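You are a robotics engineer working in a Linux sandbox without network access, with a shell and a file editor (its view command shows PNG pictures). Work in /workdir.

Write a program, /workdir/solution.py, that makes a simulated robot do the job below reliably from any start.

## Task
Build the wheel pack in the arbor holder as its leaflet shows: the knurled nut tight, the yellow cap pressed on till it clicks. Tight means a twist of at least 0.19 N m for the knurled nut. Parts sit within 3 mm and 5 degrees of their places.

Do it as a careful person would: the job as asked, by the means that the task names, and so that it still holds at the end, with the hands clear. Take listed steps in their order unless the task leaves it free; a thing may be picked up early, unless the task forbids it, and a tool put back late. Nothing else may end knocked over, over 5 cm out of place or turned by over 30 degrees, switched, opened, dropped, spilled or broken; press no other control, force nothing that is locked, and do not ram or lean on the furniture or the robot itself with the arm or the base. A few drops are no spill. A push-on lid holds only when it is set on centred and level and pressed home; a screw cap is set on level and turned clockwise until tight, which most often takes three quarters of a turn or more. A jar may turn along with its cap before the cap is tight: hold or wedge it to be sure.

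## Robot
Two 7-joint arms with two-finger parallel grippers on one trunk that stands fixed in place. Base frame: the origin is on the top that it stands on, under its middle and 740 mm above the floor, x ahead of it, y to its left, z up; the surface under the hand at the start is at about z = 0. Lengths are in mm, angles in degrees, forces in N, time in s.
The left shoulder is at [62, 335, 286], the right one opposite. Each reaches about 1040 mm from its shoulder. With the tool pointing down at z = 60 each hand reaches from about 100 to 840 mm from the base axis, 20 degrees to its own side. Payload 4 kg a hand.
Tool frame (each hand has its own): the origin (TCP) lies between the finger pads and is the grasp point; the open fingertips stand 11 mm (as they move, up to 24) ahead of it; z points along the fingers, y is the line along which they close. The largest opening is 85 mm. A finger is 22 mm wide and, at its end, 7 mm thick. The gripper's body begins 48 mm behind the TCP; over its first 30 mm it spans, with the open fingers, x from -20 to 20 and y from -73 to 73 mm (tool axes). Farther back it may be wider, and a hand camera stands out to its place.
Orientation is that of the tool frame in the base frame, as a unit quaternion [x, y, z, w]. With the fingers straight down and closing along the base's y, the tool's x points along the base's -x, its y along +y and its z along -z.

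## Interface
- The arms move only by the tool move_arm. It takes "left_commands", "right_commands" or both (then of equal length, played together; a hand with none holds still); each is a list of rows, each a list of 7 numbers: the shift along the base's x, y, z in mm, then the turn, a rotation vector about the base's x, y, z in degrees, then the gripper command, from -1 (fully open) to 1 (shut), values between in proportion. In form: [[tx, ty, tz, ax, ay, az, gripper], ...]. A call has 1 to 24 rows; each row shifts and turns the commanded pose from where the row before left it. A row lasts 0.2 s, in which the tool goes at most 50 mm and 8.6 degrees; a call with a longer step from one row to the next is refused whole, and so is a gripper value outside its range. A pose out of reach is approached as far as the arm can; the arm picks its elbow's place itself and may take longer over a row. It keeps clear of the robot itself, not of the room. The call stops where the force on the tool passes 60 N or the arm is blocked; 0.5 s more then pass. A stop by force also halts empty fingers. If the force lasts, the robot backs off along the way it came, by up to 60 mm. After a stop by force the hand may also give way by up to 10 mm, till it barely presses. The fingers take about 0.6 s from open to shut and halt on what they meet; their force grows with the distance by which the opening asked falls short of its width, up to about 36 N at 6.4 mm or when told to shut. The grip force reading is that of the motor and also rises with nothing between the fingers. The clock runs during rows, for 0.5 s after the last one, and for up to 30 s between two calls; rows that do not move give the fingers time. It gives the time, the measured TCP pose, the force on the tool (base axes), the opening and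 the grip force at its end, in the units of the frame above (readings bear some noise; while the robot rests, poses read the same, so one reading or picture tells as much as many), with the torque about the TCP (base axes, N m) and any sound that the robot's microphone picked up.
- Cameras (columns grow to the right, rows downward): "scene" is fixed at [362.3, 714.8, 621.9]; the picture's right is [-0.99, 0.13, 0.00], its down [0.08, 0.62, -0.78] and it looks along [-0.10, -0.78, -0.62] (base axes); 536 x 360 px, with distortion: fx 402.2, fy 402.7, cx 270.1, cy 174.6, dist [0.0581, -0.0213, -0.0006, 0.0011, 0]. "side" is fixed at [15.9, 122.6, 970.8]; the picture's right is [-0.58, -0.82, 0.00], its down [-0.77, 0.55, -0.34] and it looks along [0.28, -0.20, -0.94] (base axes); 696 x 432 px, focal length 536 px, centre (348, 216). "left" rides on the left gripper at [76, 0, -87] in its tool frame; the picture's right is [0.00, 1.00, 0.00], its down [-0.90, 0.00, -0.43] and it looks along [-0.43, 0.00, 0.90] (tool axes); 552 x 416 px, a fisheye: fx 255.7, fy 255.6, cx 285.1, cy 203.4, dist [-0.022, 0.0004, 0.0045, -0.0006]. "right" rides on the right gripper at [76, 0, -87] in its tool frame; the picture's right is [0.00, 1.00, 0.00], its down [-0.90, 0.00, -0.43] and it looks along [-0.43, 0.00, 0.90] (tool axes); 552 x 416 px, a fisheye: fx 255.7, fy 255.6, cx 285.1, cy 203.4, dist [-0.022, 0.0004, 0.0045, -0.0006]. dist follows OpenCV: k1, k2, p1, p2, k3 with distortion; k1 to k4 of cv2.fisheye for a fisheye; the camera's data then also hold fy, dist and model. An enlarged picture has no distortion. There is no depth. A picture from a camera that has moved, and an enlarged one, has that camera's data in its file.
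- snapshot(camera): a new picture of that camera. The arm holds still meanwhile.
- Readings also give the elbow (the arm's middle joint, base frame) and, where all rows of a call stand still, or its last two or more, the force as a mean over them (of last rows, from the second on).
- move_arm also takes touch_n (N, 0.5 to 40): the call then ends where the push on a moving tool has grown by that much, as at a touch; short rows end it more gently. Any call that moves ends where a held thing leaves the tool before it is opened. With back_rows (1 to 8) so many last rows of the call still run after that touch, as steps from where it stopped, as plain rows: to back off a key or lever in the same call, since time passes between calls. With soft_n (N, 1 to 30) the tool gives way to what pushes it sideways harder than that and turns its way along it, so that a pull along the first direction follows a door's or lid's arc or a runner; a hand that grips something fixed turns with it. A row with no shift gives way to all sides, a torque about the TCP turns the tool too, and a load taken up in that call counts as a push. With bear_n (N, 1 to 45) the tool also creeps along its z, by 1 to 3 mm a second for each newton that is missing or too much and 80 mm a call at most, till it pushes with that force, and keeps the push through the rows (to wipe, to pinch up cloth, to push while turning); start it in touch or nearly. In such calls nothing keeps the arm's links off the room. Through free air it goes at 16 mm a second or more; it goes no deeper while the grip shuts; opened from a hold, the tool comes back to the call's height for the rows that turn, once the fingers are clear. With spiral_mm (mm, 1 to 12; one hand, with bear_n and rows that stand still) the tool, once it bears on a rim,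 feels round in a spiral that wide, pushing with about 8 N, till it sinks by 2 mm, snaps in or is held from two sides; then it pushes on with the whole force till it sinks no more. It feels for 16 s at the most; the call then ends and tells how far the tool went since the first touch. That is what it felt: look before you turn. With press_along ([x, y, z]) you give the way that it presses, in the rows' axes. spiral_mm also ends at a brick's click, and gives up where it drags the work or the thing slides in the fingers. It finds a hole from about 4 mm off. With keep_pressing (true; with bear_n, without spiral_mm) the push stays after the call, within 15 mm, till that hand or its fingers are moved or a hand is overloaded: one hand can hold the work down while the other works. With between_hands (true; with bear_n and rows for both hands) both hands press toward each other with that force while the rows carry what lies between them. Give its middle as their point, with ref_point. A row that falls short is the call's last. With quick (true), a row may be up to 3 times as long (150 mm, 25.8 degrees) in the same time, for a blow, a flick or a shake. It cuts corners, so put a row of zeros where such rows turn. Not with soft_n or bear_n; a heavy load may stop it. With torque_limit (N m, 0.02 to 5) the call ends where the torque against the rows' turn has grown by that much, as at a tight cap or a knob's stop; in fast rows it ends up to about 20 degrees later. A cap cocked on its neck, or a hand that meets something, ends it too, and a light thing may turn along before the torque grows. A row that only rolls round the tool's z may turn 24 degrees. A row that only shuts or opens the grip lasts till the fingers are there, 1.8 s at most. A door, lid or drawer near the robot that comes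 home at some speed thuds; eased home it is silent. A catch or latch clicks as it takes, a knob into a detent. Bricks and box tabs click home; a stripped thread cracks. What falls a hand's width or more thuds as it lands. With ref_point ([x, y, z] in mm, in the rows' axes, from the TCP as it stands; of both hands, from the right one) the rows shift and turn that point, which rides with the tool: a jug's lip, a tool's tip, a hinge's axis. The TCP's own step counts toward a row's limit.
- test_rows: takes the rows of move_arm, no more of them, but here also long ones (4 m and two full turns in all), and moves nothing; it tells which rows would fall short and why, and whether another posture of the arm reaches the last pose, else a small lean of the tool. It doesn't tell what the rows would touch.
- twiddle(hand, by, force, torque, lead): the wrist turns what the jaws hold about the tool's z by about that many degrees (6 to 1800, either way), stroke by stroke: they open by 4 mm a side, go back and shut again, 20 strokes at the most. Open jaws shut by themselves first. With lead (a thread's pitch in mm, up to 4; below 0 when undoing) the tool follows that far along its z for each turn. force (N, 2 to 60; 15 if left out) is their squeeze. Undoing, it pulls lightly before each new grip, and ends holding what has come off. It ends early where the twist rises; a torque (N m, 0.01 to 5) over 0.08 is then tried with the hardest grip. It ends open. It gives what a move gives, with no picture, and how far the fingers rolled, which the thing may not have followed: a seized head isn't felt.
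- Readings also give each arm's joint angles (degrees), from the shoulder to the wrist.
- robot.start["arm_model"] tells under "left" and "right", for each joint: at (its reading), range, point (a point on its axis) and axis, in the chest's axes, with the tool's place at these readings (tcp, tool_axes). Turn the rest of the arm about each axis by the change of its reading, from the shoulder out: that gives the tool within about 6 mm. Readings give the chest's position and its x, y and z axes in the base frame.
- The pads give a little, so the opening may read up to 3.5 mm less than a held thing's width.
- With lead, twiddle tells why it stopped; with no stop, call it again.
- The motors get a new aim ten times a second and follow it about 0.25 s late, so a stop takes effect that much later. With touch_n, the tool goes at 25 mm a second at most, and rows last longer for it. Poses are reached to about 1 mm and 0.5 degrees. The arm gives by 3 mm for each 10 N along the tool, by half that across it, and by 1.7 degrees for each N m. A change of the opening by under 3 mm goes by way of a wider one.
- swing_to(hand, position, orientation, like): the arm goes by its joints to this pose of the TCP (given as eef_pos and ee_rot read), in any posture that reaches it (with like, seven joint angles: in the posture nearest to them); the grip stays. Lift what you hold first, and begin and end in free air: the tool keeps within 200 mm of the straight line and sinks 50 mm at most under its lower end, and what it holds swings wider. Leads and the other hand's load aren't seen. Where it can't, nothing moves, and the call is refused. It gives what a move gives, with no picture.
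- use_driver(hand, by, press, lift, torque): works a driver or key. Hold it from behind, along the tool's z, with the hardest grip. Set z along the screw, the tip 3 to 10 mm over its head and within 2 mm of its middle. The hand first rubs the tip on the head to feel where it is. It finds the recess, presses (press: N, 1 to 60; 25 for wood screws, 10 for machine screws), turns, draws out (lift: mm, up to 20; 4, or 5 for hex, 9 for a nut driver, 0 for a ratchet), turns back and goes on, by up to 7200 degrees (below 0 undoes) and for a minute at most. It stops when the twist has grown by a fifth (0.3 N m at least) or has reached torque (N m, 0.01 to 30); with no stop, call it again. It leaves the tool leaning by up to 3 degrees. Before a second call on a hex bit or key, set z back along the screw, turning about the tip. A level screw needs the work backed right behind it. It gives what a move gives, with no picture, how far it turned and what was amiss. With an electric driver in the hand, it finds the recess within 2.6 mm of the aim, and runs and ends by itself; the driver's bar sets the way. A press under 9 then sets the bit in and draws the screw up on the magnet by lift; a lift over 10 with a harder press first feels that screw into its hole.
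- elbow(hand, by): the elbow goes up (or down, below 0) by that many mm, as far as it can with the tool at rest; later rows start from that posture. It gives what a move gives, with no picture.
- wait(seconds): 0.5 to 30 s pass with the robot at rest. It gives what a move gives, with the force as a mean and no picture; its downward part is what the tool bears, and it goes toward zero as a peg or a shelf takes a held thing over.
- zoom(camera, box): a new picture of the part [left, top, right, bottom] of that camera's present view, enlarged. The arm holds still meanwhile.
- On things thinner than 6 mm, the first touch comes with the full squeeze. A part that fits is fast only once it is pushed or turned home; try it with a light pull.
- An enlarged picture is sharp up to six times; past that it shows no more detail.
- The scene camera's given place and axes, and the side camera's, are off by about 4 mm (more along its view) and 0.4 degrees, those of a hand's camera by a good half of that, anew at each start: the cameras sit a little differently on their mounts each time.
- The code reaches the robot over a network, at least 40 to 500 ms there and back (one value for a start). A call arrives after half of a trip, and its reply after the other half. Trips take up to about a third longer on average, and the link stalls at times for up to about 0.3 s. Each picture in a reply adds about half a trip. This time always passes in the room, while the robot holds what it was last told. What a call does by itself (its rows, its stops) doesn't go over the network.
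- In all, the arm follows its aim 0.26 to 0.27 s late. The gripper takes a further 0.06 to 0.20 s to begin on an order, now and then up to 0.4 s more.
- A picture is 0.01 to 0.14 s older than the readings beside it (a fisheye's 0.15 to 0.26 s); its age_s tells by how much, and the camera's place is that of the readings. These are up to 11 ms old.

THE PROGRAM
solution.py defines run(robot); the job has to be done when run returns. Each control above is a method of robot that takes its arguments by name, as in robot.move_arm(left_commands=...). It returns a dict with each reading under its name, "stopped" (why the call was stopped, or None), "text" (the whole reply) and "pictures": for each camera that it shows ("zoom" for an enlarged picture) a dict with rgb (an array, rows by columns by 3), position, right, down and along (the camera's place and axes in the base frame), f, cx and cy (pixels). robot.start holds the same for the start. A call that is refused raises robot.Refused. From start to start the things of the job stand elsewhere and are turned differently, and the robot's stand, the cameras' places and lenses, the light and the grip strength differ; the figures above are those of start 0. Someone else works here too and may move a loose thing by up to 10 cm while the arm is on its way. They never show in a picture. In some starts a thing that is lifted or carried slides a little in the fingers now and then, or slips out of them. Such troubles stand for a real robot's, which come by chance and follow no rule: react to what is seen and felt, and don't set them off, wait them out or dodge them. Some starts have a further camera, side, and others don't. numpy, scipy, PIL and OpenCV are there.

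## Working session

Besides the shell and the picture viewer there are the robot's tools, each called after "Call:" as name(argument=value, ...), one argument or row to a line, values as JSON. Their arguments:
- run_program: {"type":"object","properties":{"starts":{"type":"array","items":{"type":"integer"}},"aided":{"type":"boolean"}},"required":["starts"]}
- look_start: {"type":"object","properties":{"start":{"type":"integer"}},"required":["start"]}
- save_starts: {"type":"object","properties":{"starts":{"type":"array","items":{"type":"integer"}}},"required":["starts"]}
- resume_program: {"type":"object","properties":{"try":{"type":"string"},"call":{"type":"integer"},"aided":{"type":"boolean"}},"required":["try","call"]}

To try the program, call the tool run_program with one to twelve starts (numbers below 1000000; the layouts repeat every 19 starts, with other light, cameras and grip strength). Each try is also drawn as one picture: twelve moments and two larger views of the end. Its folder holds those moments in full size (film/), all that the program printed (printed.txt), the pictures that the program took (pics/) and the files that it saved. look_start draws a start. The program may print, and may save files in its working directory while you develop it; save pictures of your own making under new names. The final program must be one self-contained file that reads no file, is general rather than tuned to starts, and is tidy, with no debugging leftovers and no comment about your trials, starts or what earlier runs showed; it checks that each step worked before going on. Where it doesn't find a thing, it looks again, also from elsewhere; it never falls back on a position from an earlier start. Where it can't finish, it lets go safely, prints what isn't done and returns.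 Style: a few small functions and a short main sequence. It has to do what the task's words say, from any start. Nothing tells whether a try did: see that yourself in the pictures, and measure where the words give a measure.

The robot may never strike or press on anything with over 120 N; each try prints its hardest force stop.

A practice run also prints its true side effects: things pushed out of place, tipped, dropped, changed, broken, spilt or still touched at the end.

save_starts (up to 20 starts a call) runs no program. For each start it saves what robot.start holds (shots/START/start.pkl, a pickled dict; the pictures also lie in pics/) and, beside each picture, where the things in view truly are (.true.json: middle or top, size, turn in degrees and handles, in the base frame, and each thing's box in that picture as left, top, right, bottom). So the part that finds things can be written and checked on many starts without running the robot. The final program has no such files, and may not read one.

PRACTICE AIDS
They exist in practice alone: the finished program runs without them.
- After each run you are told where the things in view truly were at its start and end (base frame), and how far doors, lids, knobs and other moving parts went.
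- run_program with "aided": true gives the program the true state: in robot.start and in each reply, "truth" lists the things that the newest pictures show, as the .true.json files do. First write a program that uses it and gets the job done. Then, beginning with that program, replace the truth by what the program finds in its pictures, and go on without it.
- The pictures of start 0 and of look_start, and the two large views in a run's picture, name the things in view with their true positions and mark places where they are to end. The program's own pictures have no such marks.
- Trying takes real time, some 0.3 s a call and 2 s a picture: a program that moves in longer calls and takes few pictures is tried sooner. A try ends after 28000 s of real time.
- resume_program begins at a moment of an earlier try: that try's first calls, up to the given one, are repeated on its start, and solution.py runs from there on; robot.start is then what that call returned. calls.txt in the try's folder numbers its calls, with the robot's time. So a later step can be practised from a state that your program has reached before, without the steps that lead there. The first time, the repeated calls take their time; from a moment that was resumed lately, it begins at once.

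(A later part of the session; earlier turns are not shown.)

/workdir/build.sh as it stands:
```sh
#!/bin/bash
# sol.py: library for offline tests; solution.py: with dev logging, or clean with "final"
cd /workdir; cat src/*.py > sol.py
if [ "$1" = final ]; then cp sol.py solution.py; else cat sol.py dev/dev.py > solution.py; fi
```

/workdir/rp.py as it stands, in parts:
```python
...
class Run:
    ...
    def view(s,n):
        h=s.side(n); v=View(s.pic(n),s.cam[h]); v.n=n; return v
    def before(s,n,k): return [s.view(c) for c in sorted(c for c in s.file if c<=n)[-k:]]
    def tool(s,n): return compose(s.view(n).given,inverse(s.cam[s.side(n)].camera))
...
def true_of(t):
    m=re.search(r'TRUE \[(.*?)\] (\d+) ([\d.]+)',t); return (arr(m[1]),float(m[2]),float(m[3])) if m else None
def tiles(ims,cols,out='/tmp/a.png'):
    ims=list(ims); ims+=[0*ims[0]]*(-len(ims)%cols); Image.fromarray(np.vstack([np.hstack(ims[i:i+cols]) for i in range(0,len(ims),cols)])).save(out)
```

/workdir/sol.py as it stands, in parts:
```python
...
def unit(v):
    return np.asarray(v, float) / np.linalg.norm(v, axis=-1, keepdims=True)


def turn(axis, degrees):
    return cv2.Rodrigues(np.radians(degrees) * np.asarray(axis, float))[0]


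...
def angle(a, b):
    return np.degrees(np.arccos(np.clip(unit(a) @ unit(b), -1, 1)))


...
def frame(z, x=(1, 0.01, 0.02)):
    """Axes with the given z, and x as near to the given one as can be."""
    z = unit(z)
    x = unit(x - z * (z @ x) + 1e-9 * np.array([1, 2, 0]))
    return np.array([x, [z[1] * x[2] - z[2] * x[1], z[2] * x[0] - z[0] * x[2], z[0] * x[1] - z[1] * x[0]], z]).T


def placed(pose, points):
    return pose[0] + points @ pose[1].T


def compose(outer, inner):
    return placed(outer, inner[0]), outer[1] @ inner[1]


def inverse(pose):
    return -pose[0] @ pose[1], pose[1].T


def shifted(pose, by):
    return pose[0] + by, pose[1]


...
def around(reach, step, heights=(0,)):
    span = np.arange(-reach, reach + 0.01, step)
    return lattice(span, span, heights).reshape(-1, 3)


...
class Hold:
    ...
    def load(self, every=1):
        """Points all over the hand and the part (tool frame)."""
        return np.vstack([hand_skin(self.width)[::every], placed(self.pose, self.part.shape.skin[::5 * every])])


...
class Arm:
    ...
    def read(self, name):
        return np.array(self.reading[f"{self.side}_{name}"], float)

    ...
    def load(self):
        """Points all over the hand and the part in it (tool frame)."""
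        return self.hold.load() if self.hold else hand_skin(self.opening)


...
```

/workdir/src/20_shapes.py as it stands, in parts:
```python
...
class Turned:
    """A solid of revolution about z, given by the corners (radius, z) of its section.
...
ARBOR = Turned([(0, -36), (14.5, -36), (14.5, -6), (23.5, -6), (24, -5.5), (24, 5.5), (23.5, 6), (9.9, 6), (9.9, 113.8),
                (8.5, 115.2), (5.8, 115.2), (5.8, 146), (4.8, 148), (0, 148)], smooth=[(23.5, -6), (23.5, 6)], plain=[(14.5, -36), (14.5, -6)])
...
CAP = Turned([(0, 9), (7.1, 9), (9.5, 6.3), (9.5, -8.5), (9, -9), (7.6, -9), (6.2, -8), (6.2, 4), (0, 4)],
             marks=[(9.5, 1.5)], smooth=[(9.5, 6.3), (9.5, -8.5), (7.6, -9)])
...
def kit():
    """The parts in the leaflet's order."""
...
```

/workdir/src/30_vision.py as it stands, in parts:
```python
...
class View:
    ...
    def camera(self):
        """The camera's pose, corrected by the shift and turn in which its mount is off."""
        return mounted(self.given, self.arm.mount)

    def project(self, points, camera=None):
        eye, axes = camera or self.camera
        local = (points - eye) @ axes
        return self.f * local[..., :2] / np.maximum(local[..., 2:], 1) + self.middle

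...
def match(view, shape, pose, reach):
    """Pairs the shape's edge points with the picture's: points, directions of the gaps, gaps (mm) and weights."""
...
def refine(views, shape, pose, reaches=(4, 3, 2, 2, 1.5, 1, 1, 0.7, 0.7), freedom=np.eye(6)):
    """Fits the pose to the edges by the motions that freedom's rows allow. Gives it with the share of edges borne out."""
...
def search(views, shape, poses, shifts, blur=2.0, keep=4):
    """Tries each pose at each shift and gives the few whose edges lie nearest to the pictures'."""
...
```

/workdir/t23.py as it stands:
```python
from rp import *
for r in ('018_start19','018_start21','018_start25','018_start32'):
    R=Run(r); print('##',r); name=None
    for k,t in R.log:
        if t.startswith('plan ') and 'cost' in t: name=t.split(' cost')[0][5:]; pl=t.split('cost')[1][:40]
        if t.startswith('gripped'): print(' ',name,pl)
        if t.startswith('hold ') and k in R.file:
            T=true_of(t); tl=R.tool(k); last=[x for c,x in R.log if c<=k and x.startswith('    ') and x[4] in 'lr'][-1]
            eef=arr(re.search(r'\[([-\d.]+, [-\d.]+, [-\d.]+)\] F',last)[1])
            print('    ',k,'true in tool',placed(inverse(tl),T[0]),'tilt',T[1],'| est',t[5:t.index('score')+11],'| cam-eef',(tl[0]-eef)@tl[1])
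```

```bash
cd /workdir && ./build.sh && python t23.py 2>&1 | cut -c1-200 | head -120; cat resume.txt; ls dev
```

```text
## 018_start19
  arbor left  9.3 lean -90 tcp [ 18.6 -10.7  60. ] op
     378 true in tool [ 5.1 -0.  21.4] tilt 90.0 | est [59.3 -0.3 25.4] axis [-100.     0.3   -2. ] score 0.61  | cam-eef [0.4 0.2 0.4]
     383 true in tool [ 5.9  0.6 20.7] tilt 1.0 | est [61.5 -0.4 23.4] axis [-100.     0.1   -1.9] score 0.60  | cam-eef [-0.3 -0.1  0.9]
     388 true in tool [ 5.2  0.2 20.7] tilt 1.0 | est [61.6 -0.3 23.1] axis [-100.    -0.1   -1.7] score 0.62  | cam-eef [-0.3 -0.4  0.5]
  blue spacer left  2.7 lean 40 tcp [-9.4 -0.  18.7] open 4
     884 true in tool [-4.1 -0.  19.6] tilt 34.0 | est [-5.5  0.3 19.5] axis [ 65.5   0.2 -75.6] score 0.63  | cam-eef [ 0.  -0.1 -0.1]
     890 true in tool [-4.1  0.5 19.4] tilt 1.0 | est [-9.1 -0.4 25.7] axis [ 75.   -0.  -66.1] score 0.31  | cam-eef [ 0.5 -0.1 -0.2]
     895 true in tool [-4.3  0.3 19.4] tilt 8.0 | est [-7.7 -0.1 23.8] axis [ 71.3   0.1 -70.1] score 0.36  | cam-eef [ 0.4 -0.2 -0.2]
     900 true in tool [-3.9 -0.  19.5] tilt 6.0 | est [-3.9 -0.4 19.8] axis [ 68.7  -0.1 -72.7] score 0.59  | cam-eef [ 0.2  0.2 -0.4]
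     905 true in tool [-4.2  0.1 19.9] tilt 3.0 | est [-3.9 -0.8 20.1] axis [ 64.2  -0.  -76.7] score 0.63  | cam-eef [ 0.2 -0.3 -0.2]
  wide wheel left  2.2 lean 40 tcp [-6.5 -0.   7.7] open 7
     949 true in tool [ 1.2 -0.3 10.1] tilt 1.0 | est [0.  0.9 9.7] axis [ 64.4   0.  -76.5] score 0.68  | cam-eef [0.1 0.1 0.8]
     957 true in tool [ 0.9 -0.2  9.8] tilt 0.0 | est [ 0.9 -0.4 10.8] axis [ 57.   -0.1 -82.2] score 0.30  | cam-eef [ 0.3 -0.2 -0. ]
     962 true in tool [1.  0.  9.6] tilt 6.0 | est [ 2.1 -0.6 10.8] axis [ 63.5  -0.  -77.3] score 0.60  | cam-eef [ 0.3 -0.4 -0.1]
  black spacer left  2.1 lean -0 tcp [ 0.   0.  23.6] open 4
     1094 true in tool [ 1.6 -0.4 22.8] tilt 0.0 | est [-0.  -0.6 23. ] axis [  -0.2   -0.  -100. ] score 0.65  | cam-eef [ 0.3 -0.4  0. ]
     1099 true in tool [ 1.1 -0.1 22.8] tilt 0.0 | est [ 0.6 -1.  23. ] axis [  -0.1    0.  -100. ] score 0.62  | cam-eef [-0.2  0.3 -0.2]
  narrow wheel left  1.2 lean -0 tcp [ 0.   0.  16.2] open 6
     1135 true in tool [ 0.4  0.3 15.9] tilt 1.0 | est [-0.5 -0.8 15.7] axis [   0.5   -0.  -100. ] score 0.61  | cam-eef [0.2 0.6 0.5]
     1140 true in tool [ 0.4  0.3 15.5] tilt 1.0 | est [ 0.  -1.1 15.9] axis [   0.7   -0.  -100. ] score 0.65  | cam-eef [0.2 0.2 0.1]
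  red spacer right  2.4 lean 48 tcp [-10.9  -0.   21.8] ope
     1179 true in tool [-9.9  0.6 21.4] tilt 30.0 | est [-9.1 -0.7 22.1] axis [ 73.7   0.1 -67.6] score 0.80  | cam-eef [ 0.2 -0.4 -0.9]
     1186 true in tool [-10.2   0.4  21.7] tilt 0.0 | est [-10.1  -0.7  21.2] axis [ 74.7  -0.3 -66.5] score 0.65  | cam-eef [ 0.6 -0.3 -0.3]
  cup wheel left  0.4 lean -0 tcp [ 0.   0.  19.8] open 8
     1231 true in tool [ 1.4 -0.  19.5] tilt 0.0 | est [-0.8  0.4 20.7] axis [   2.8    0.  -100. ] score 0.46  | cam-eef [ 0.2  0.  -0.3]
     1236 true in tool [ 1.2  0.  19.5] tilt 1.0 | est [-0.3 -1.3 21. ] axis [   3.1    0.  -100. ] score 0.44  | cam-eef [-0.3  0.1 -0.2]
  brass bush right  0.9 lean -0 tcp [ 0.   0.  19.6] open 4
     1277 true in tool [-0.  -0.1 18.4] tilt 0.0 | est [ 0.3 -0.3 18.4] axis [   0.1    0.  -100. ] score 0.65  | cam-eef [-0.  -0.4  0.2]
  brass bush right  0.1 lean -0 tcp [ 0.   0.  19.6] open 4
     1304 true in tool [-1.4 -0.  20. ] tilt 0.0 | est [-0.9 -0.9 20.1] axis [   0.5    0.  -100. ] score 0.72  | cam-eef [-0.1 -0.2 -0.2]
     1309 true in tool [-1.4  0.4 19.3] tilt 0.0 | est [-1.  -1.1 20.5] axis [   0.5    0.  -100. ] score 0.69  | cam-eef [-0.1 -0.4  0.1]
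  knurled nut right  0.3 lean -0 tcp [ 0.   0.  19.4] open 4
     1488 true in tool [-0.4  0.5 19.9] tilt 0.0 | est [-0.3 -0.8 19.6] axis [   2.    0. -100.] score 0.54  | cam-eef [ 0.1 -0.3  0.3]
     1493 true in tool [ 0.5  0.4 19.9] tilt 0.0 | est [ 1.  -0.9 18.9] axis [   1.     0.1 -100. ] score 0.60  | cam-eef [ 0.   0.1 -0.3]
  yellow cap left  1.3 lean -0 tcp [ 0.   0.  20.5] open 3
     1560 true in tool [ 0.9 -0.3 22.1] tilt 0.0 | est [-0.4 -0.5 21.8] axis [   2.2   -0.  -100. ] score 0.48  | cam-eef [0.2 0.3 0.5]
     1565 true in tool [ 0.2 -0.  21.7] tilt 3.0 | est [-2.5  0.  25.2] axis [  6.2   0.1 -99.8] score 0.32  | cam-eef [ 0.2 -0.  -0.4]
     1570 true in tool [ 0.9 -0.5 21.9] tilt 5.0 | est [ 0.2 -0.7 21.6] axis [  8.2   0.  -99.7] score 0.41  | cam-eef [ 0.1  0.2 -0.3]
     1575 true in tool [ 0.4 -0.3 22.2] tilt 6.0 | est [-9.7 -0.5 33.6] axis [ 18.2  -0.1 -98.3] score 0.32  | cam-eef [-0.1 -0.1 -0.3]
     1580 true in tool [ 0.6 -0.  21.7] tilt 12.0 | est [-23.3  -1.   47.3] axis [ 65.6   0.2 -75.5] score 0.37  | cam-eef [ 0.3  0.2 -0.4]
  yellow cap left  5.4 lean 70 tcp [-20.2  -0.   12.3] ope
     1614 true in tool [-5.8  0.5 21.8] tilt 90.0 | est [-5.3 -0.4 22.2] axis [ 95.9   0.  -28.4] score 0.50  | cam-eef [-0.5 -0.4 -0.3]
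     1622 true in tool [-7.1  0.1 21.1] tilt 1.0 | est [-8.2  0.2 21.8] axis [ 93.9  -0.1 -34.5] score 0.48  | cam-eef [ 0.4 -0.1  0.3]
  yellow cap left  1.4 lean 15 tcp [-4.  -0.  19.9] open 3
     1657 true in tool [-1.   0.7 20.3] tilt 4.0 | est [-4.5  0.  26. ] axis [ 11.4   0.  -99.3] score 0.29  | cam-eef [-0.1 -0.2 -0. ]
     1663 true in tool [-1.5 -0.2 20.9] tilt 7.0 | est [-10.7  -0.4  31.5] axis [ 20.    0.3 -98. ] score 0.34  | cam-eef [ 0.1 -0.2 -0. ]
     1668 true in tool [-0.8 -0.3 20.8] tilt 12.0 | est [-9.9 -0.3 30.6] axis [ 20.4   0.  -97.9] score 0.35  | cam-eef [ 0.2  0.2 -0.1]
## 018_start21
  arbor left  0.8 lean 15 tcp [ -4.   -0.  114.9] ope
     110 true in tool [-13.2  -0.7  59.4] tilt 0.0 | est [-27.7   0.8 114.8] axis [ 27.   -0.1 -96.3] score 0.62  | cam-eef [ 0.1 -0.1  0.7]
     116 true in tool [-7.7  0.3 61.1] tilt 8.0 | est [-22.4  -0.  130.5] axis [ 12.1  -0.  -99.3] score 0.51  | cam-eef [ 0.6  0.2 -0.6]
     122 true in tool [-7.1  0.7 60.6] tilt 0.0 | est [-19.9  -0.  138.9] axis [ 19.8   0.3 -98. ] score 0.43  | cam-eef [ 0.3 -0.5 -0.7]
     128 true in tool [-7.   0.1 60.4] tilt 4.0 | est [-19.3  -0.2 132.1] axis [  9.1   0.  -99.6] score 0.41  | cam-eef [ 0.5  0.1 -0.3]
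     134 true in tool [-7.6  0.8 61.1] tilt 1.0 | est [-15.3  -0.  121. ] axis [ 12.8  -0.  -99.2] score 0.48  | cam-eef [ 0.3 -0.5 -0.4]
  arbor left  0.0 lean -0 tcp [  0.    0.  115.4] ope
     164 true in tool [-1.1 -0.3 61.3] tilt 0.0 | est [ -0.3  -1.  118.9] axis [  -2.    -0.2 -100. ] score 0.50  | cam-eef [ 0.1 -0.1  0.5]
     169 true in tool [-1.  -0.2 60.5] tilt 1.0 | est [  0.2  -1.2 117.6] axis [  -0.7   -0.  -100. ] score 0.62  | cam-eef [0.  0.1 0. ]
## 018_start25
  arbor right  10.9 lean 100 tcp [-13.2   7.6  -2.7] o
     110 true in tool [24.5  0.3 67.7] tilt 150.0 | est [-13.    0.6   8.3] axis [ 99.1   0.  -13.5] score 0.23  | cam-eef [ 0.2 -0.1  0.4]
  arbor right  5.4 lean 80 tcp [-10.6  18.3  29.7] ope
     212 true in tool [29.2 -0.4 15.5] tilt 97.0 | est [-26.1  -0.2  26.9] axis [ 98.6   0.2 -16.4] score 0.44  | cam-eef [0.1 0.2 0.7]
     218 true in tool [28.6  0.2 15.8] tilt 1.0 | est [-26.3   1.3  27.8] axis [ 98.1  -0.1 -19.3] score 0.44  | cam-eef [0.6 0.3 0.6]
  blue spacer left  3.3 lean 40 tcp [-9.4 -0.  21.7] open 4
     257 true in tool [-6.3  0.3 21.5] tilt 26.0 | est [-5.6 -0.7 21.3] axis [ 66.6  -0.1 -74.6] score 0.72  | cam-eef [-0.1 -0.4  0.6]
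     262 true in tool [-6.8  0.  21.6] tilt 3.0 | est [-6.7  0.7 21.9] axis [ 63.1  -0.  -77.5] score 0.62  | cam-eef [ 0.3 -0.4 -0.2]
  wide wheel left  2.3 lean 40 tcp [-6.5 -0.  10.7] open 7
     309 true in tool [-2.6 -0.1 11.8] tilt 0.0 | est [-2.2  0.8 12.3] axis [ 64.5   0.1 -76.4] score 0.68  | cam-eef [1.1 0.1 0.7]
     317 true in tool [-2.2  0.4 11.7] tilt 1.0 | est [-3.1 -1.2 11.5] axis [ 67.8   0.3 -73.5] score 0.45  | cam-eef [-0.  -0.3  0.3]
  black spacer right  1.6 lean -0 tcp [ 0.   0.  23.6] open 4
     449 true in tool [ 0.2  0.2 23.3] tilt 0.0 | est [-0.3 -0.7 23.6] axis [   0.5    0.  -100. ] score 0.62  | cam-eef [ 0.3 -0.2  0.4]
     454 true in tool [ 0.2 -0.5 23.3] tilt 0.0 | est [-0.6  0.1 23.6] axis [   0.7   -0.1 -100. ] score 0.67  | cam-eef [ 0.1 -0.1 -0.3]
  narrow wheel left  1.7 lean 15 tcp [-3.1 -0.  15.7] open 6
     495 true in tool [ 1.   0.3 15.8] tilt 1.0 | est [ 0.2  0.7 15.6] axis [ 27.3  -0.1 -96.2] score 0.64  | cam-eef [-0.1 -0.1  0.7]
     500 true in tool [ 0.7 -0.4 15.8] tilt 1.0 | est [-0.   0.5 15.7] axis [ 27.1  -0.2 -96.3] score 0.68  | cam-eef [ 0.3  0.  -0.5]
  red spacer right  6.1 lean 30 tcp [-10.3  -0.   20.9] ope
     541 true in tool [-1.2  0.6 23.8] tilt 1.0 | est [-1.9 -0.9 24. ] axis [ 49.8  -0.  -86.7] score 0.64  | cam-eef [ 0.3 -0.4  0.4]
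     546 true in tool [-1.8 -0.2 23.7] tilt 0.0 | est [-0.9 -0.8 24.2] axis [ 48.9   0.1 -87.2] score 0.67  | cam-eef [ 0.7  0.1 -0.5]
  cup wheel right  0.4 lean -0 tcp [ 0.   0.  19.8] open 8
     587 true in tool [ 0.8 -0.1 19.5] tilt 0.0 | est [-0.1  0.  19.8] axis [   1.7   -0.  -100. ] score 0.38  | cam-eef [ 0.1 -0.1  0.3]
     592 true in tool [ 0.9 -0.1 19.8] tilt 1.0 | est [-0.8 -0.3 20.7] axis [   1.5    0.  -100. ] score 0.40  | cam-eef [-0.1 -0.3 -0.1]
  brass bush right  0.9 lean -0 tcp [ 0.   0.  19.6] open 4
     627 true in tool [-0.1  0.8 19.3] tilt 0.0 | est [-0.6 -1.  19.7] axis [  -0.1   -0.2 -100. ] score 0.71  | cam-eef [ 0.1 -0.1  0.3]
     632 true in tool [-0.1  0.4 19. ] tilt 1.0 | est [-0.6 -0.6 19.7] axis [  -0.1   -0.  -100. ] score 0.73  | cam-eef [ 0.1 -0.4 -0.5]
  knurled nut left  0.3 lean -0 tcp [ 0.   0.  19.4] open 4
     669 true in tool [ 1.3 -0.6 19.5] tilt 0.0 | est [ 0.5  0.6 18.2] axis [   0.8   -0.  -100. ] score 0.60  | cam-eef [-0.1  0.4  0.7]
     674 true in tool [ 1.4  0.2 18.6] tilt 1.0 | est [ 0.7  0.4 18.2] axis [   0.7   -0.  -100. ] score 0.63  | cam-eef [-0.1  0.  -0.4]
  yellow cap right  4.2 lean 15 tcp [-4.  -0.  19.9] open 3
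     752 true in tool [-1.8  0.1 20.8] tilt 0.0 | est [ 0.  -0.4 17.3] axis [ 32.5  -0.  -94.6] score 0.53  | cam-eef [-0.1 -0.1  0.5]
  yellow cap right  1.2 lean -0 tcp [ 0.   0.  20.5] open 3
     784 true in tool [ 0.9 -0.5 20.9] tilt 0.0 | est [-0.5  0.4 22.7] axis [  3.7  -0.  -99.9] score 0.49  | cam-eef [-0.1 -0.1  0.7]
     789 true in tool [ 1.  -0.1 21.1] tilt 3.0 | est [-1.4 -0.  23.2] axis [   1.2    0.1 -100. ] score 0.55  | cam-eef [ 0.1 -0.  -0.1]
## 018_start32
  arbor left  9.1 lean -110 tcp [ 10.1 -17.4  26.7] o
  arbor left  10.3 lean -110 tcp [18.9 -6.9 26.7] ope
     657 true in tool [-20.4   0.2  28.1] tilt 97.0 | est [31.9 -0.2 11.1] axis [-92.6  -0.2  37.7] score 0.48  | cam-eef [-0.5  0.4 -0.2]
/workdir/runs/013_start1/state_707.pkl
dev.py
```

```bash
cd /workdir && cat > t32.py <<'EOF'
# measure_hold offline: believed = truth + noise (+ simulated slide)
from rp import *
import sys,time
K={p.name:p for p in kit()}
cases=[]
for r in ('018_start19','018_start21','018_start25','018_start32'):
    R=Run(r); name=None
    for k,t in R.log:
        if t.startswith('plan ') and 'cost' in t: name=' '.join(t.split(' cost')[0][5:].split()[:-1]); lean=float(re.search(r'lean (-?\d+)',t)[1])
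        if t.startswith('hold ') and k in R.file:
            T=true_of(t); tl=R.tool(k); c=placed(inverse(tl),T[0]); l=lean
            if r=='018_start21' and k in (116,122,128,134): l=7.5
            if r=='018_start25' and k==110: continue
            ax=np.array([np.sin(np.radians(l)),0,-np.cos(np.radians(l))])
            if name=='arbor': c=c-56*ax
            c[1]=0
            cases.append((r,k,name,R.view(k),tl,(c,frame(ax,Y))))
def seen_in_hand(view, shape, hand, believed):
    pads, sight = hand[1][:, 1], frame(believed[0] - view.camera[0]).T
    grip = placed(hand, 12 * Z) if shape is ARBOR else believed[0]
    across, tilting = np.c_[sight[:2], np.zeros((2, 3))], np.r_[0, 0, 0, pads][None]
    def change(pose):
        slide = placed(pose, (grip - believed[0]) @ believed[1]) - grip
        return np.hypot(np.linalg.norm(slide[:2]), max(slide[2], -slide[2] * 0.4)) + 0.3 * angle(pose[1][:, 2], believed[1][:, 2])
    def fit(pose, freedom):
        return refine([view], shape, pose, (2, 1.5, 1, 1, 0.7, 0.5, 0.5), freedom)
    def worth(fit):
        return fit[1] - PEN * change(fit[0])
    turns = [turn(pads, tilt) for tilt in range(-30, 31, 3 if shape is ARBOR else 5)]
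    poses = [(grip + by @ (believed[0] - grip) - drop * Z, by @ believed[1]) for by in turns for drop in (0, 5, 10, 15)]
    free = np.vstack([across, tilting])
    slid = max((fit(pose, free) for pose in search([view], shape, poses, around(6, 1) @ sight, blur=0.7, keep=8)), key=worth)[0]
    ray = unit(slid[0] - view.camera[0])
    slid = max((fit(shifted(slid, depth * ray), free) for depth in np.arange(-9, 9.1, 1.5)), key=worth)
    still = fit(believed, free if shape is ARBOR else across)
    pose, score = slid if worth(slid) > worth(still) + MAR else still
    return pose, score, change(pose), still[1], slid[1]
PEN,MAR=float(sys.argv[1]),float(sys.argv[2])
rng=np.random.default_rng(0); E={}
for r,k,name,v,tl,true in cases:
    o=f'{r[-2:]} {k} {name[:6]:6s}'; tp=compose(tl,true); sh=K[name].shape; t0=time.time()
    for kind,slide,side,tilt in (('still',0,0,0),('down4',4,0,0),('down9',9,0,0),('tilt8',3,0,8),('side4',0,4,0)):
        pads=tl[1][:,1]; grip=placed(tl,12*Z) if name=='arbor' else tp[0]; by=turn(pads,tilt*rng.choice([-1,1]))
        n=tl[1]@(rng.normal(size=3)*[.6,0,.4]); h=unit(np.cross(pads,Z))*side*rng.choice([-1,1])
        b=(grip+by@(tp[0]-grip)+slide*Z+n+h,by@tp[1])
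        p,s,c,s0,s1=seen_in_hand(v,sh,tl,b)
        e=placed(p,sh.low*Z)-placed(tp,sh.low*Z); a=angle(p[1][:,2],tp[1][:,2])
        E.setdefault(kind,[]).append((np.linalg.norm(e[:2]),abs(e[2]),a))
        o+=f' | {s0*100:.0f}/{s1*100:.0f} c{c:.1f} e{np.linalg.norm(e[:2]):.1f},{e[2]:.1f},{a:.0f}'+('*' if np.linalg.norm(e[:2])>2.3 or a>5 else ' ')
    if len(sys.argv)>3: print(o,f'{(time.time()-t0)/5:.1f}s',flush=True)
for k,e in E.items(): e=np.array(e); print(k,np.round(np.median(e,0),2),np.round(np.percentile(e,90,0),2),e.max(0),(e[:,0]>2.3).sum(),len(e))
EOF
python t32.py 0.015 0.05 v
```

```text
19 378 arbor  | 59/61 c0.6 e0.4,-0.2,0  | 51/60 c1.9 e0.5,-1.8,1  | 23/60 c4.0 e0.4,-1.5,1  | 45/60 c3.7 e0.4,-1.3,1  | 28/60 c4.2 e0.9,-3.4,1  0.1s
19 383 arbor  | 53/59 c1.0 e0.1,0.1,0  | 27/60 c2.5 e3.0,1.0,1* | 30/60 c3.8 e2.9,1.0,1* | 22/59 c4.2 e2.4,0.9,1* | 47/60 c5.6 e3.7,1.2,1* 0.1s
19 388 arbor  | 54/60 c0.4 e0.3,-0.6,0  | 28/60 c2.0 e2.7,0.2,1* | 35/61 c4.3 e3.7,0.4,1* | 19/61 c4.9 e3.4,0.4,1* | 47/60 c5.7 e2.4,0.1,1* 0.1s
19 884 blue s | 64/64 c0.1 e0.6,0.0,0  | 50/64 c1.4 e0.5,1.5,1  | 11/66 c3.5 e0.4,1.0,1  | 51/65 c3.0 e0.4,1.4,1  | 34/66 c3.9 e0.4,1.1,1  0.1s
19 890 blue s | 63/63 c0.2 e0.4,0.1,0  | 30/63 c1.8 e0.5,0.3,0  | 24/63 c4.0 e0.6,0.6,0  | 43/66 c1.9 e1.7,0.9,5* | 19/62 c4.3 e0.5,0.3,0  0.1s
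19 895 blue s | 66/66 c0.4 e0.4,0.6,0  | 48/66 c1.4 e0.2,-0.2,0  | 24/67 c3.5 e0.4,0.6,0  | 40/67 c3.7 e0.3,0.2,0  | 14/67 c3.1 e0.3,0.5,0  0.1s
19 900 blue s | 65/65 c0.8 e0.8,0.6,0  | 39/65 c1.5 e0.8,0.0,0  | 30/65 c3.4 e0.8,-0.1,0  | 24/65 c4.5 e0.8,-0.0,0  | 12/65 c5.8 e0.9,0.6,0  0.1s
19 905 blue s | 61/63 c0.9 e0.7,-0.0,0  | 40/63 c1.5 e0.7,0.3,0  | 26/64 c3.7 e0.8,0.8,0  | 50/57 c1.1 e0.7,1.9,7* | 12/62 c4.0 e0.7,0.1,0  0.1s
19 949 wide w | 62/71 c1.7 e0.6,1.4,1  | 32/73 c1.4 e0.6,0.9,0  | 19/73 c3.6 e0.6,0.8,0  | 44/68 c2.9 e0.7,1.7,1  | 22/70 c3.0 e0.6,0.5,0  0.1s
19 957 wide w | 52/66 c1.8 e0.3,1.2,1  | 31/62 c1.7 e0.2,0.3,0  | 15/65 c3.6 e0.3,0.7,0  | 42/66 c3.1 e0.3,1.0,1  | 10/66 c4.4 e0.3,1.1,1  0.1s
19 962 wide w | 52/66 c1.7 e0.1,1.0,1  | 33/67 c1.6 e0.1,0.7,0  | 17/64 c3.7 e0.1,0.3,0  | 38/61 c3.8 e0.1,0.0,0  | 8/65 c4.9 e0.1,0.4,0  0.1s
19 1094 black  | 62/69 c1.5 e0.3,1.0,0  | 43/67 c2.3 e0.9,0.3,0  | 8/69 c3.4 e0.2,1.2,0  | 32/68 c3.9 e0.2,1.2,0  | 14/69 c4.3 e0.3,1.0,0  0.1s
19 1099 black  | 64/64 c0.2 e0.4,0.3,0  | 52/67 c0.8 e0.2,1.1,0  | 8/66 c3.4 e0.2,0.5,0  | 27/66 c3.3 e0.2,0.6,0  | 17/65 c4.4 e0.5,1.5,0  0.1s
19 1135 narrow | 57/67 c1.6 e0.4,1.5,0  | 43/68 c1.2 e0.1,1.2,0  | 11/68 c3.1 e0.1,1.2,0  | 31/67 c3.3 e0.3,0.7,1  | 14/67 c5.1 e0.3,1.4,0  0.1s
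19 1140 narrow | 65/70 c0.1 e0.3,0.3,0  | 27/68 c1.4 e0.3,1.1,0  | 14/70 c4.1 e0.4,0.2,1  | 28/70 c3.4 e0.4,0.2,1  | 11/71 c4.0 e0.1,0.6,0  0.1s
19 1179 red sp | 72/83 c1.0 e0.3,-0.2,1  | 47/80 c1.7 e0.6,0.6,0  | 11/80 c4.2 e0.2,-0.7,1  | 22/81 c3.7 e0.5,0.5,0  | 11/81 c4.1 e0.2,-0.6,1  0.1s
19 1186 red sp | 66/66 c0.4 e0.3,-0.3,0  | 37/66 c1.5 e0.3,0.6,0  | 30/65 c3.5 e0.2,0.9,0  | 41/66 c3.7 e0.4,-0.4,1  | 22/67 c5.3 e0.3,0.5,0  0.1s
19 1231 cup wh | 64/68 c0.8 e0.5,0.4,0  | 20/68 c1.6 e0.5,0.5,0  | 21/67 c3.2 e0.4,0.6,0  | 21/66 c3.4 e0.2,0.9,0  | 11/67 c4.5 e0.3,0.7,0  0.1s
19 1236 cup wh | 61/63 c1.4 e0.1,1.0,0  | 20/64 c1.5 e0.2,0.7,0  | 16/66 c4.1 e0.9,-0.0,1  | 21/64 c3.8 e0.2,0.7,0  | 30/41 c1.3 e2.4,-0.7,3* 0.1s
19 1277 brass  | 61/69 c2.0 e1.1,0.3,0  | 10/70 c2.1 e1.0,0.2,0  | 8/69 c3.7 e1.2,0.4,0  | 11/70 c4.1 e0.9,0.1,0  | 59/69 c2.6 e0.7,-0.2,0  0.1s
19 1304 brass  | 70/72 c0.7 e0.2,-0.4,0  | 30/75 c1.3 e0.4,0.5,0  | 14/76 c3.4 e0.3,0.3,0  | 31/72 c4.4 e0.3,-0.3,0  | 14/74 c4.3 e0.5,0.6,0  0.1s
19 1309 brass  | 67/72 c0.1 e0.8,0.1,0  | 17/72 c2.2 e0.3,-1.0,0  | 12/72 c4.3 e0.3,-1.0,0  | 32/74 c3.5 e0.2,-0.5,0  | 15/70 c4.2 e0.6,-0.0,0  0.1s
19 1488 knurle | 45/63 c1.9 e0.8,0.9,1  | 29/63 c1.5 e0.7,0.8,1  | 5/61 c3.3 e1.4,1.5,0  | 30/63 c4.0 e0.7,0.8,1  | 9/63 c4.5 e0.5,0.6,1  0.1s
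19 1493 knurle | 44/66 c1.8 e0.4,0.7,1  | 48/67 c1.4 e0.1,1.0,1  | 7/67 c3.6 e0.1,1.0,1  | 36/67 c3.5 e0.1,1.2,1  | 17/66 c4.3 e0.4,0.7,1  0.1s
19 1560 yellow | 54/61 c1.8 e0.5,0.9,0  | 35/60 c3.8 e1.6,-1.6,4  | 27/60 c5.3 e1.2,-0.9,4  | 25/62 c4.9 e2.3,-3.0,4* | 44/61 c2.6 e2.1,-2.7,4  0.1s
19 1565 yellow | 53/66 c3.9 e1.3,-3.2,4  | 50/66 c4.9 e1.3,-3.2,4  | 29/66 c6.6 e1.4,-3.5,5  | 37/65 c4.6 e1.6,-3.7,5  | 34/65 c3.1 e1.7,-3.9,5  0.1s
19 1570 yellow | 51/61 c2.1 e0.8,-0.8,4  | 50/63 c4.0 e1.4,-1.8,4  | 7/62 c5.7 e0.9,-0.9,4  | 48/63 c7.1 e1.3,-1.7,4  | 21/62 c6.8 e0.9,-1.0,4  0.1s
19 1575 yellow | 51/63 c2.5 e0.6,-1.0,4  | 47/63 c3.0 e0.5,-0.8,4  | 8/63 c5.7 e0.8,-1.6,4  | 40/63 c3.5 e0.6,-1.1,4  | 13/61 c4.9 e0.2,-0.4,4  0.1s
19 1580 yellow | 53/63 c2.0 e0.4,-1.1,4  | 50/64 c4.2 e0.6,-1.6,4  | 13/64 c5.7 e0.6,-1.6,4  | 36/62 c3.3 e0.4,-1.1,4  | 9/64 c3.3 e0.8,-2.2,4  0.1s
19 1614 yellow | 45/69 c3.5 e1.8,1.2,7* | 31/69 c4.8 e2.0,1.1,7* | 23/70 c6.4 e2.4,0.8,7* | 43/67 c2.3 e1.5,1.4,6* | 19/67 c7.6 e1.5,1.4,6* 0.1s
19 1622 yellow | 41/68 c3.2 e0.2,-0.7,6* | 20/67 c4.5 e0.2,-1.3,6* | 28/66 c5.7 e0.5,-0.2,6* | 26/68 c6.4 e0.0,-1.0,6* | 21/67 c4.6 e0.3,-0.5,6* 0.1s
19 1657 yellow | 32/54 c7.0 e1.0,-1.7,15* | 23/55 c8.0 e0.8,-2.0,15* | 23/55 c9.2 e0.6,-2.6,15* | 25/54 c4.2 e1.1,-1.4,15* | 28/54 c6.6 e1.0,-1.7,15* 0.1s
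19 1663 yellow | 31/56 c5.6 e1.4,-1.3,15* | 26/56 c7.4 e1.3,-1.5,16* | 24/52 c7.4 e2.7,1.1,14* | 31/54 c3.6 e1.9,-0.4,16* | 24/56 c7.9 e1.3,-1.6,16* 0.1s
19 1668 yellow | 30/55 c6.1 e1.1,-1.0,15* | 26/56 c6.5 e1.0,-1.2,15* | 27/56 c9.3 e0.9,-1.4,15* | 32/55 c4.2 e1.2,-0.8,15* | 14/55 c10.5 e1.3,-0.6,15* 0.1s
21 110 arbor  | 62/62 c1.0 e1.3,0.6,1  | 52/62 c1.9 e1.4,1.0,1  | 48/62 c3.2 e1.5,2.1,1  | 14/62 c4.2 e1.3,0.4,1  | 39/62 c6.6 e1.5,2.5,1  0.1s
21 116 arbor  | 60/60 c0.4 e0.2,-0.5,0  | 52/60 c1.2 e3.5,2.0,2* | 48/59 c3.1 e3.5,2.0,2* | 19/60 c3.2 e0.5,1.4,0  | 31/59 c4.4 e0.1,-1.4,0  0.1s
21 122 arbor  | 65/66 c1.2 e0.2,0.1,0  | 51/66 c2.3 e0.2,-0.8,0  | 42/55 c3.5 e2.3,1.7,1  | 15/66 c3.9 e0.2,-0.4,0  | 41/66 c3.2 e0.2,-1.0,0  0.1s
21 128 arbor  | 66/60 c0.6 e0.5,-0.7,1  | 53/62 c1.7 e2.3,0.7,1  | 49/62 c3.5 e2.3,0.7,1  | 16/62 c3.5 e0.5,1.4,0  | 54/61 c1.5 e2.1,-1.0,0  0.1s
21 134 arbor  | 68/68 c1.6 e1.4,-0.5,1  | 47/68 c1.8 e1.5,0.2,1  | 46/68 c3.7 e1.5,0.2,1  | 17/67 c3.3 e1.6,1.0,1  | 25/68 c5.0 e1.6,0.8,1  0.1s
21 164 arbor  | 51/59 c2.2 e0.9,-0.4,0  | 40/59 c2.3 e0.9,-0.2,0  | 37/59 c4.0 e0.9,-0.6,0  | 26/59 c4.3 e1.0,-0.7,0  | 32/59 c3.8 e0.9,-0.1,0  0.1s
21 169 arbor  | 63/63 c0.3 e0.3,-0.2,0  | 47/63 c2.0 e0.3,-0.6,0  | 45/64 c4.0 e0.3,-1.0,0  | 19/64 c4.2 e0.3,-1.0,0  | 38/63 c3.8 e0.3,-0.0,0  0.1s
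25 212 arbor  | 39/45 c1.3 e0.8,0.7,2  | 33/44 c3.2 e1.7,-1.0,1  | 24/44 c5.1 e1.2,-0.3,1  | 30/43 c4.6 e1.2,-1.6,0  | 38/42 c1.7 e2.6,-1.4,1* 0.1s
25 218 arbor  | 37/49 c1.5 e2.7,-0.6,1* | 37/50 c2.4 e2.4,-0.4,1* | 23/49 c4.4 e2.0,-0.3,1  | 27/50 c3.6 e2.1,-0.3,1  | 39/37 c1.0 e6.5,-0.5,2* 0.1s
25 257 blue s | 73/74 c1.1 e0.5,1.3,0  | 49/77 c1.8 e0.4,0.7,1  | 12/75 c3.6 e0.4,1.2,1  | 57/76 c4.1 e0.4,0.2,1  | 11/74 c5.0 e0.8,1.6,2  0.1s
25 262 blue s | 59/65 c0.3 e0.4,-0.4,0  | 40/65 c1.8 e0.3,0.4,1  | 29/65 c3.7 e0.3,0.4,1  | 48/63 c1.2 e1.5,1.9,9* | 11/65 c4.4 e0.4,1.0,1  0.1s
25 309 wide w | 54/72 c1.7 e0.3,1.1,0  | 37/70 c1.5 e0.3,0.7,0  | 20/68 c3.5 e0.3,0.4,0  | 48/71 c3.2 e0.3,0.8,0  | 8/72 c4.5 e0.3,1.0,0  0.1s
25 317 wide w | 66/66 c0.3 e0.5,0.4,0  | 27/66 c1.6 e0.5,0.6,0  | 14/66 c3.4 e0.6,0.7,0  | 41/64 c3.2 e0.5,0.2,0  | 12/62 c3.6 e0.5,-0.1,0  0.1s
25 449 black  | 64/65 c0.1 e0.3,0.4,0  | 31/67 c2.0 e0.2,-0.2,0  | 8/65 c4.0 e0.5,-0.5,0  | 13/67 c3.8 e0.2,-0.2,0  | 11/66 c3.4 e0.4,-0.3,0  0.1s
25 454 black  | 72/72 c0.3 e0.2,0.3,0  | 25/71 c1.5 e0.3,0.4,0  | 9/69 c3.5 e0.5,0.7,0  | 14/71 c3.9 e0.3,-0.1,0  | 15/71 c3.5 e0.3,0.4,0  0.1s
25 495 narrow | 67/67 c1.3 e0.3,1.3,0  | 28/68 c1.6 e0.3,1.1,1  | 18/67 c3.8 e0.5,0.6,1  | 31/68 c3.2 e0.4,0.9,1  | 10/66 c5.6 e0.2,1.5,0  0.1s
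25 500 narrow | 51/72 c1.6 e0.3,1.3,0  | 28/71 c1.7 e0.2,0.8,1  | 19/71 c3.7 e0.3,0.7,1  | 32/71 c3.3 e0.4,1.5,0  | 10/72 c4.9 e0.3,1.2,1  0.1s
25 541 red sp | 64/68 c1.1 e0.3,0.3,0  | 41/66 c1.5 e0.3,-0.1,0  | 25/66 c4.0 e0.3,-0.5,0  | 42/65 c3.0 e0.1,0.9,1  | 14/66 c4.6 e0.1,0.7,1  0.1s
25 546 red sp | 64/67 c0.4 e0.3,0.8,0  | 33/70 c2.2 e0.4,-0.2,1  | 28/69 c3.7 e0.5,0.4,1  | 26/67 c4.3 e0.5,0.8,1  | 17/68 c4.3 e0.4,-0.6,1  0.1s
25 587 cup wh | 64/66 c1.2 e0.8,-1.1,0  | 12/67 c2.2 e0.6,-0.8,0  | 17/67 c4.0 e0.5,-0.7,0  | 14/64 c4.2 e1.1,-1.3,1  | 17/65 c3.1 e1.0,-1.3,0  0.1s
25 592 cup wh | 65/68 c0.5 e0.4,-0.0,0  | 24/71 c2.0 e0.7,-0.5,0  | 20/71 c3.9 e0.7,-0.4,0  | 17/69 c4.7 e1.1,-0.9,0  | 12/69 c5.8 e0.4,-0.1,0  0.1s
25 627 brass  | 75/75 c0.3 e0.2,-0.0,0  | 27/72 c2.0 e0.9,-0.9,0  | 14/73 c3.8 e0.8,-0.8,0  | 27/73 c4.4 e0.8,-0.8,0  | 16/73 c3.5 e0.1,0.2,0  0.1s
25 632 brass  | 77/77 c0.5 e0.1,-0.2,0  | 29/77 c2.0 e0.2,-0.4,0  | 17/76 c3.9 e0.5,-0.8,0  | 25/76 c3.6 e0.1,-0.1,0  | 13/77 c3.3 e0.3,-0.6,0  0.1s
25 669 knurle | 46/66 c1.9 e0.3,1.7,1  | 54/67 c0.8 e0.6,2.3,0  | 10/66 c3.1 e0.3,1.6,1  | 35/67 c3.0 e0.3,1.7,1  | 10/66 c4.1 e0.3,1.7,1  0.1s
25 674 knurle | 55/69 c1.8 e0.5,1.4,0  | 24/68 c1.5 e0.3,1.1,1  | 11/69 c2.9 e0.5,1.4,0  | 31/68 c3.4 e0.4,1.1,0  | 8/69 c3.5 e0.6,1.5,0  0.1s
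25 752 yellow | 62/69 c0.4 e0.3,-0.4,0  | 50/67 c2.3 e0.3,-1.5,1  | 23/66 c4.3 e0.2,-0.7,1  | 29/68 c4.6 e0.6,-3.0,2  | 26/67 c3.6 e0.3,-1.3,1  0.1s
25 784 yellow | 50/68 c3.6 e1.6,-2.9,3  | 45/68 c4.3 e1.4,-2.5,3  | 32/67 c5.9 e1.3,-2.4,3  | 36/68 c7.1 e1.5,-2.7,3  | 22/68 c6.8 e1.5,-2.7,3  0.1s
25 789 yellow | 55/71 c2.9 e1.3,-2.4,3  | 49/70 c4.3 e1.5,-2.7,3  | 29/71 c5.5 e1.1,-2.1,3  | 41/70 c4.8 e1.4,-2.6,3  | 25/70 c7.1 e1.0,-1.9,3  0.1s
32 657 arbor  | 42/48 c1.3 e0.7,0.7,2  | 11/51 c3.7 e0.4,0.5,2  | 17/51 c5.1 e0.4,0.6,2  | 13/47 c4.9 e0.9,-1.6,1  | 28/49 c2.3 e4.6,-4.0,1* 0.1s
still [0.4 0.7 0.1] [1.3 1.4 3.6] [ 2.7  3.2 15.1] 1 63
down4 [0.5 0.8 0.5] [1.7 1.8 3.8] [ 3.5  3.2 15.8] 4 63
down9 [0.5 0.8 0.7] [2.2 1.7 3.8] [ 3.7  3.5 15.3] 5 63
tilt8 [0.5 0.9 0.6] [1.6 1.8 6.1] [ 3.4  3.7 15.6] 3 63
side4 [0.5 0.8 0.6] [2.1 2.1 4.1] [ 6.5  4.  15.9] 6 63
```

```bash
cd /workdir && cat > t33.py <<'EOF'
exec(open('t32.py').read().split('PEN,MAR=')[0])
PEN,MAR=.015,.05
ims=[]
for r,k,name,v,tl,true in cases:
    if (r[-2:],k) in (('25',784),('19',1565),('25',752),('19',1622)):
        tp=compose(tl,true); p=seen_in_hand(v,CAP,tl,tp)[0]
        for q in (None,p):
            im=(255*(np.clip(v.rgb,0,255)/255.)**.75).astype(np.uint8); c=v.project(p[0]).astype(int); h=120
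            big=cv2.resize(im,None,fx=1,fy=1)
            if q is not None:
                pts,_,g,w=match(v,CAP,q,0.5)
                for a,b in zip(v.project(pts),w): cv2.circle(big,(int(a[0]*4),int(a[1]*4)),5,(0,255,0) if b>.3 else (255,0,255),-1,shift=2)
            ims.append(cv2.resize(np.pad(big,((h,h),(h,h),(0,0)))[c[1]:c[1]+2*h,c[0]:c[0]+2*h],(400,400),interpolation=cv2.INTER_CUBIC))
tiles(ims,4)
EOF
python t33.py
```

```text
(no output)
```

View /tmp/a.png

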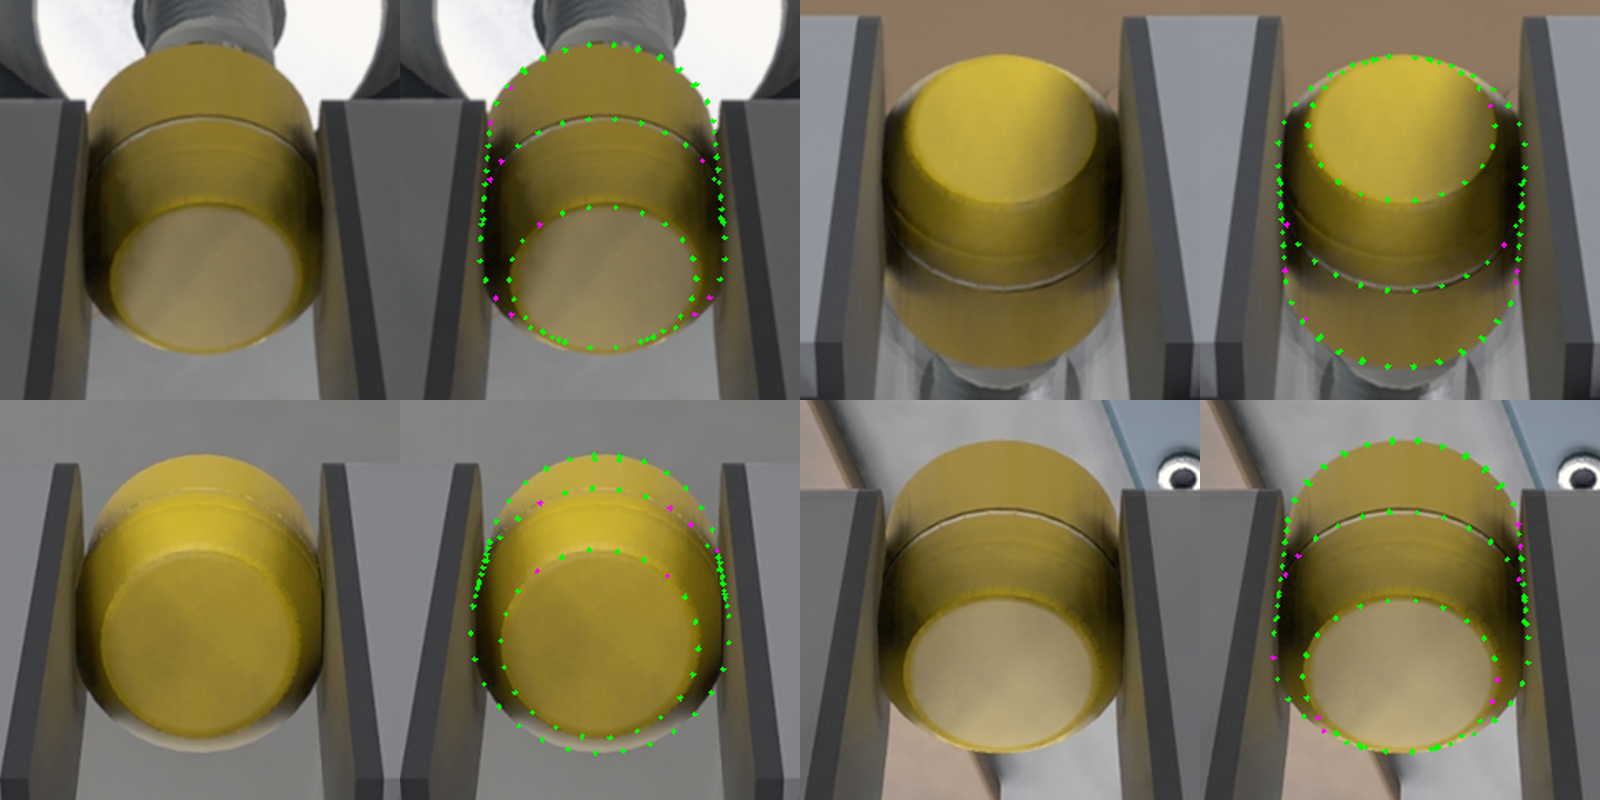

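```bash
cd /workdir && cat > t34.py <<'EOF'
exec(open('t32.py').read().split('PEN,MAR=')[0])
C=[]
for r,k,name,v,tl,true in cases:
    if name=='yellow cap':
        if r[-2:]=='19' and k>=1657: true=true[0],frame(-Z,Y)
        if r[-2:]=='19' and k in(1614,1622): true=true[0],frame([np.sin(np.radians(73.5)),0,-np.cos(np.radians(73.5))],Y)
        C.append(([v],compose(tl,true),1))
RR={}
for nm,r,k,n,pose,kind,T in pickle.load(open('data/close.pkl','rb')):
    if nm=='yellow cap' and kind!='hold':
        R=RR.setdefault(r,Run(r)); print(r,k,kind,T,angle(pose[1][:,2],Z))
        C.append((R.before(k,2),(pose[0],np.eye(3) if T[1]==0 else pose[1]),2))
def make(p):
    a,zt,ru,zs,rl,zb,zm,zl=p
    return Turned([(0,zt),(a,zt),(ru,zs),(rl,zl),(rl-.5,zb),(7.6,zb),(6.2,-8),(6.2,4),(0,4)],marks=[((ru+rl)/2,zm)],smooth=[(ru,zs),(rl,zl),(7.6,zb)])
def score(p,show=False):
    s=make(p); out=[]
    for vs,pose,n in C:
        fr=np.c_[frame(pose[0]-vs[0].camera[0]).T[:2],np.zeros((2,3))] if n==1 else np.eye(6)[:3]
        out.append(refine(vs,s,pose,(1.5,1,.7,.5,.4),fr)[1])
    if show: print(np.round(np.array(out)*100))
    return np.mean(out)
p=np.array([7.1,9,9.5,6.3,9.5,-9,1.5,-8.5]); best=score(p,True); print(best)
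for step in (.4,.2,.2,.1):
    for i in range(len(p)):
        for sg in (1,-1):
            while True:
                q=p.copy(); q[i]+=sg*step; s=score(q)
                if s>best+.001: p,best=q,s
                else: break
    print(np.round(p,2),round(best,3),flush=True)
score(p,True)
EOF
python t34.py
```

```text
018_start19 1544 inspect (array([ 225., -254.,    9.]), 0.0, 65.0) 1.8785698652021339
018_start19 1594 inspect (array([ 284., -341.,   10.]), 90.0, 60.0) 85.56251889581371
018_start19 1640 inspect (array([ 294., -324.,    9.]), 0.0, 28.0) 16.406726499699044
018_start19 1757 inspect (array([473., -18.,   9.]), 90.0, 87.0) 89.24680244166366
018_start19 1832 inspect (array([473., -18.,   9.]), 90.0, 87.0) 89.34130959936127
018_start19 1908 inspect (array([473., -18.,   9.]), 90.0, 87.0) 89.21718319727242
018_start19 2069 inspect (array([473., -18.,   9.]), 90.0, 87.0) 87.68029021312975
018_start19 2143 inspect (array([473., -18.,   9.]), 90.0, 87.0) 89.37237780018212
018_start19 2218 inspect (array([473., -18.,   9.]), 90.0, 87.0) 87.42963144924614
018_start19 2378 inspect (array([473., -18.,   9.]), 90.0, 87.0) 86.54538307959506
018_start25 719 inspect (array([ 296., -401.,    9.]), 0.0, 34.0) 1.4205967005463251
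018_start25 737 inspect (array([ 296., -401.,    9.]), 0.0, 34.0) 1.4948328625674188
018_start25 769 inspect (array([465., -73.,   9.]), 0.0, 52.0) 0.49168063819044505
018_start25 801 seat (array([ 365., -110.,  205.]), 0.0, 14.0) 0.0
018_start25 814 seat (array([ 365., -110.,  204.]), 0.0, 14.0) 0.0
[43. 47. 44. 42. 45. 41. 49. 39. 48. 45. 54. 43. 45. 24. 31. 55. 71. 38. 72. 68. 39. 65. 56. 44. 38. 64. 67. 64.]
0.4930621438563008
[ 7.1  9.   9.1  6.7  9.5 -9.   1.5 -8.5] 0.531
[ 7.1  9.   9.1  6.5  9.5 -9.   1.5 -8.3] 0.535
[ 7.1  9.   9.3  6.3  9.5 -9.   1.5 -8.3] 0.543
[ 7.2  8.9  9.3  6.3  9.5 -9.1  1.6 -8.3] 0.555
[54. 54. 54. 52. 54. 59. 59. 47. 54. 52. 58. 55. 58. 27. 26. 53. 71. 37. 72. 69. 38. 65. 57. 50. 63. 68. 75. 71.]
```

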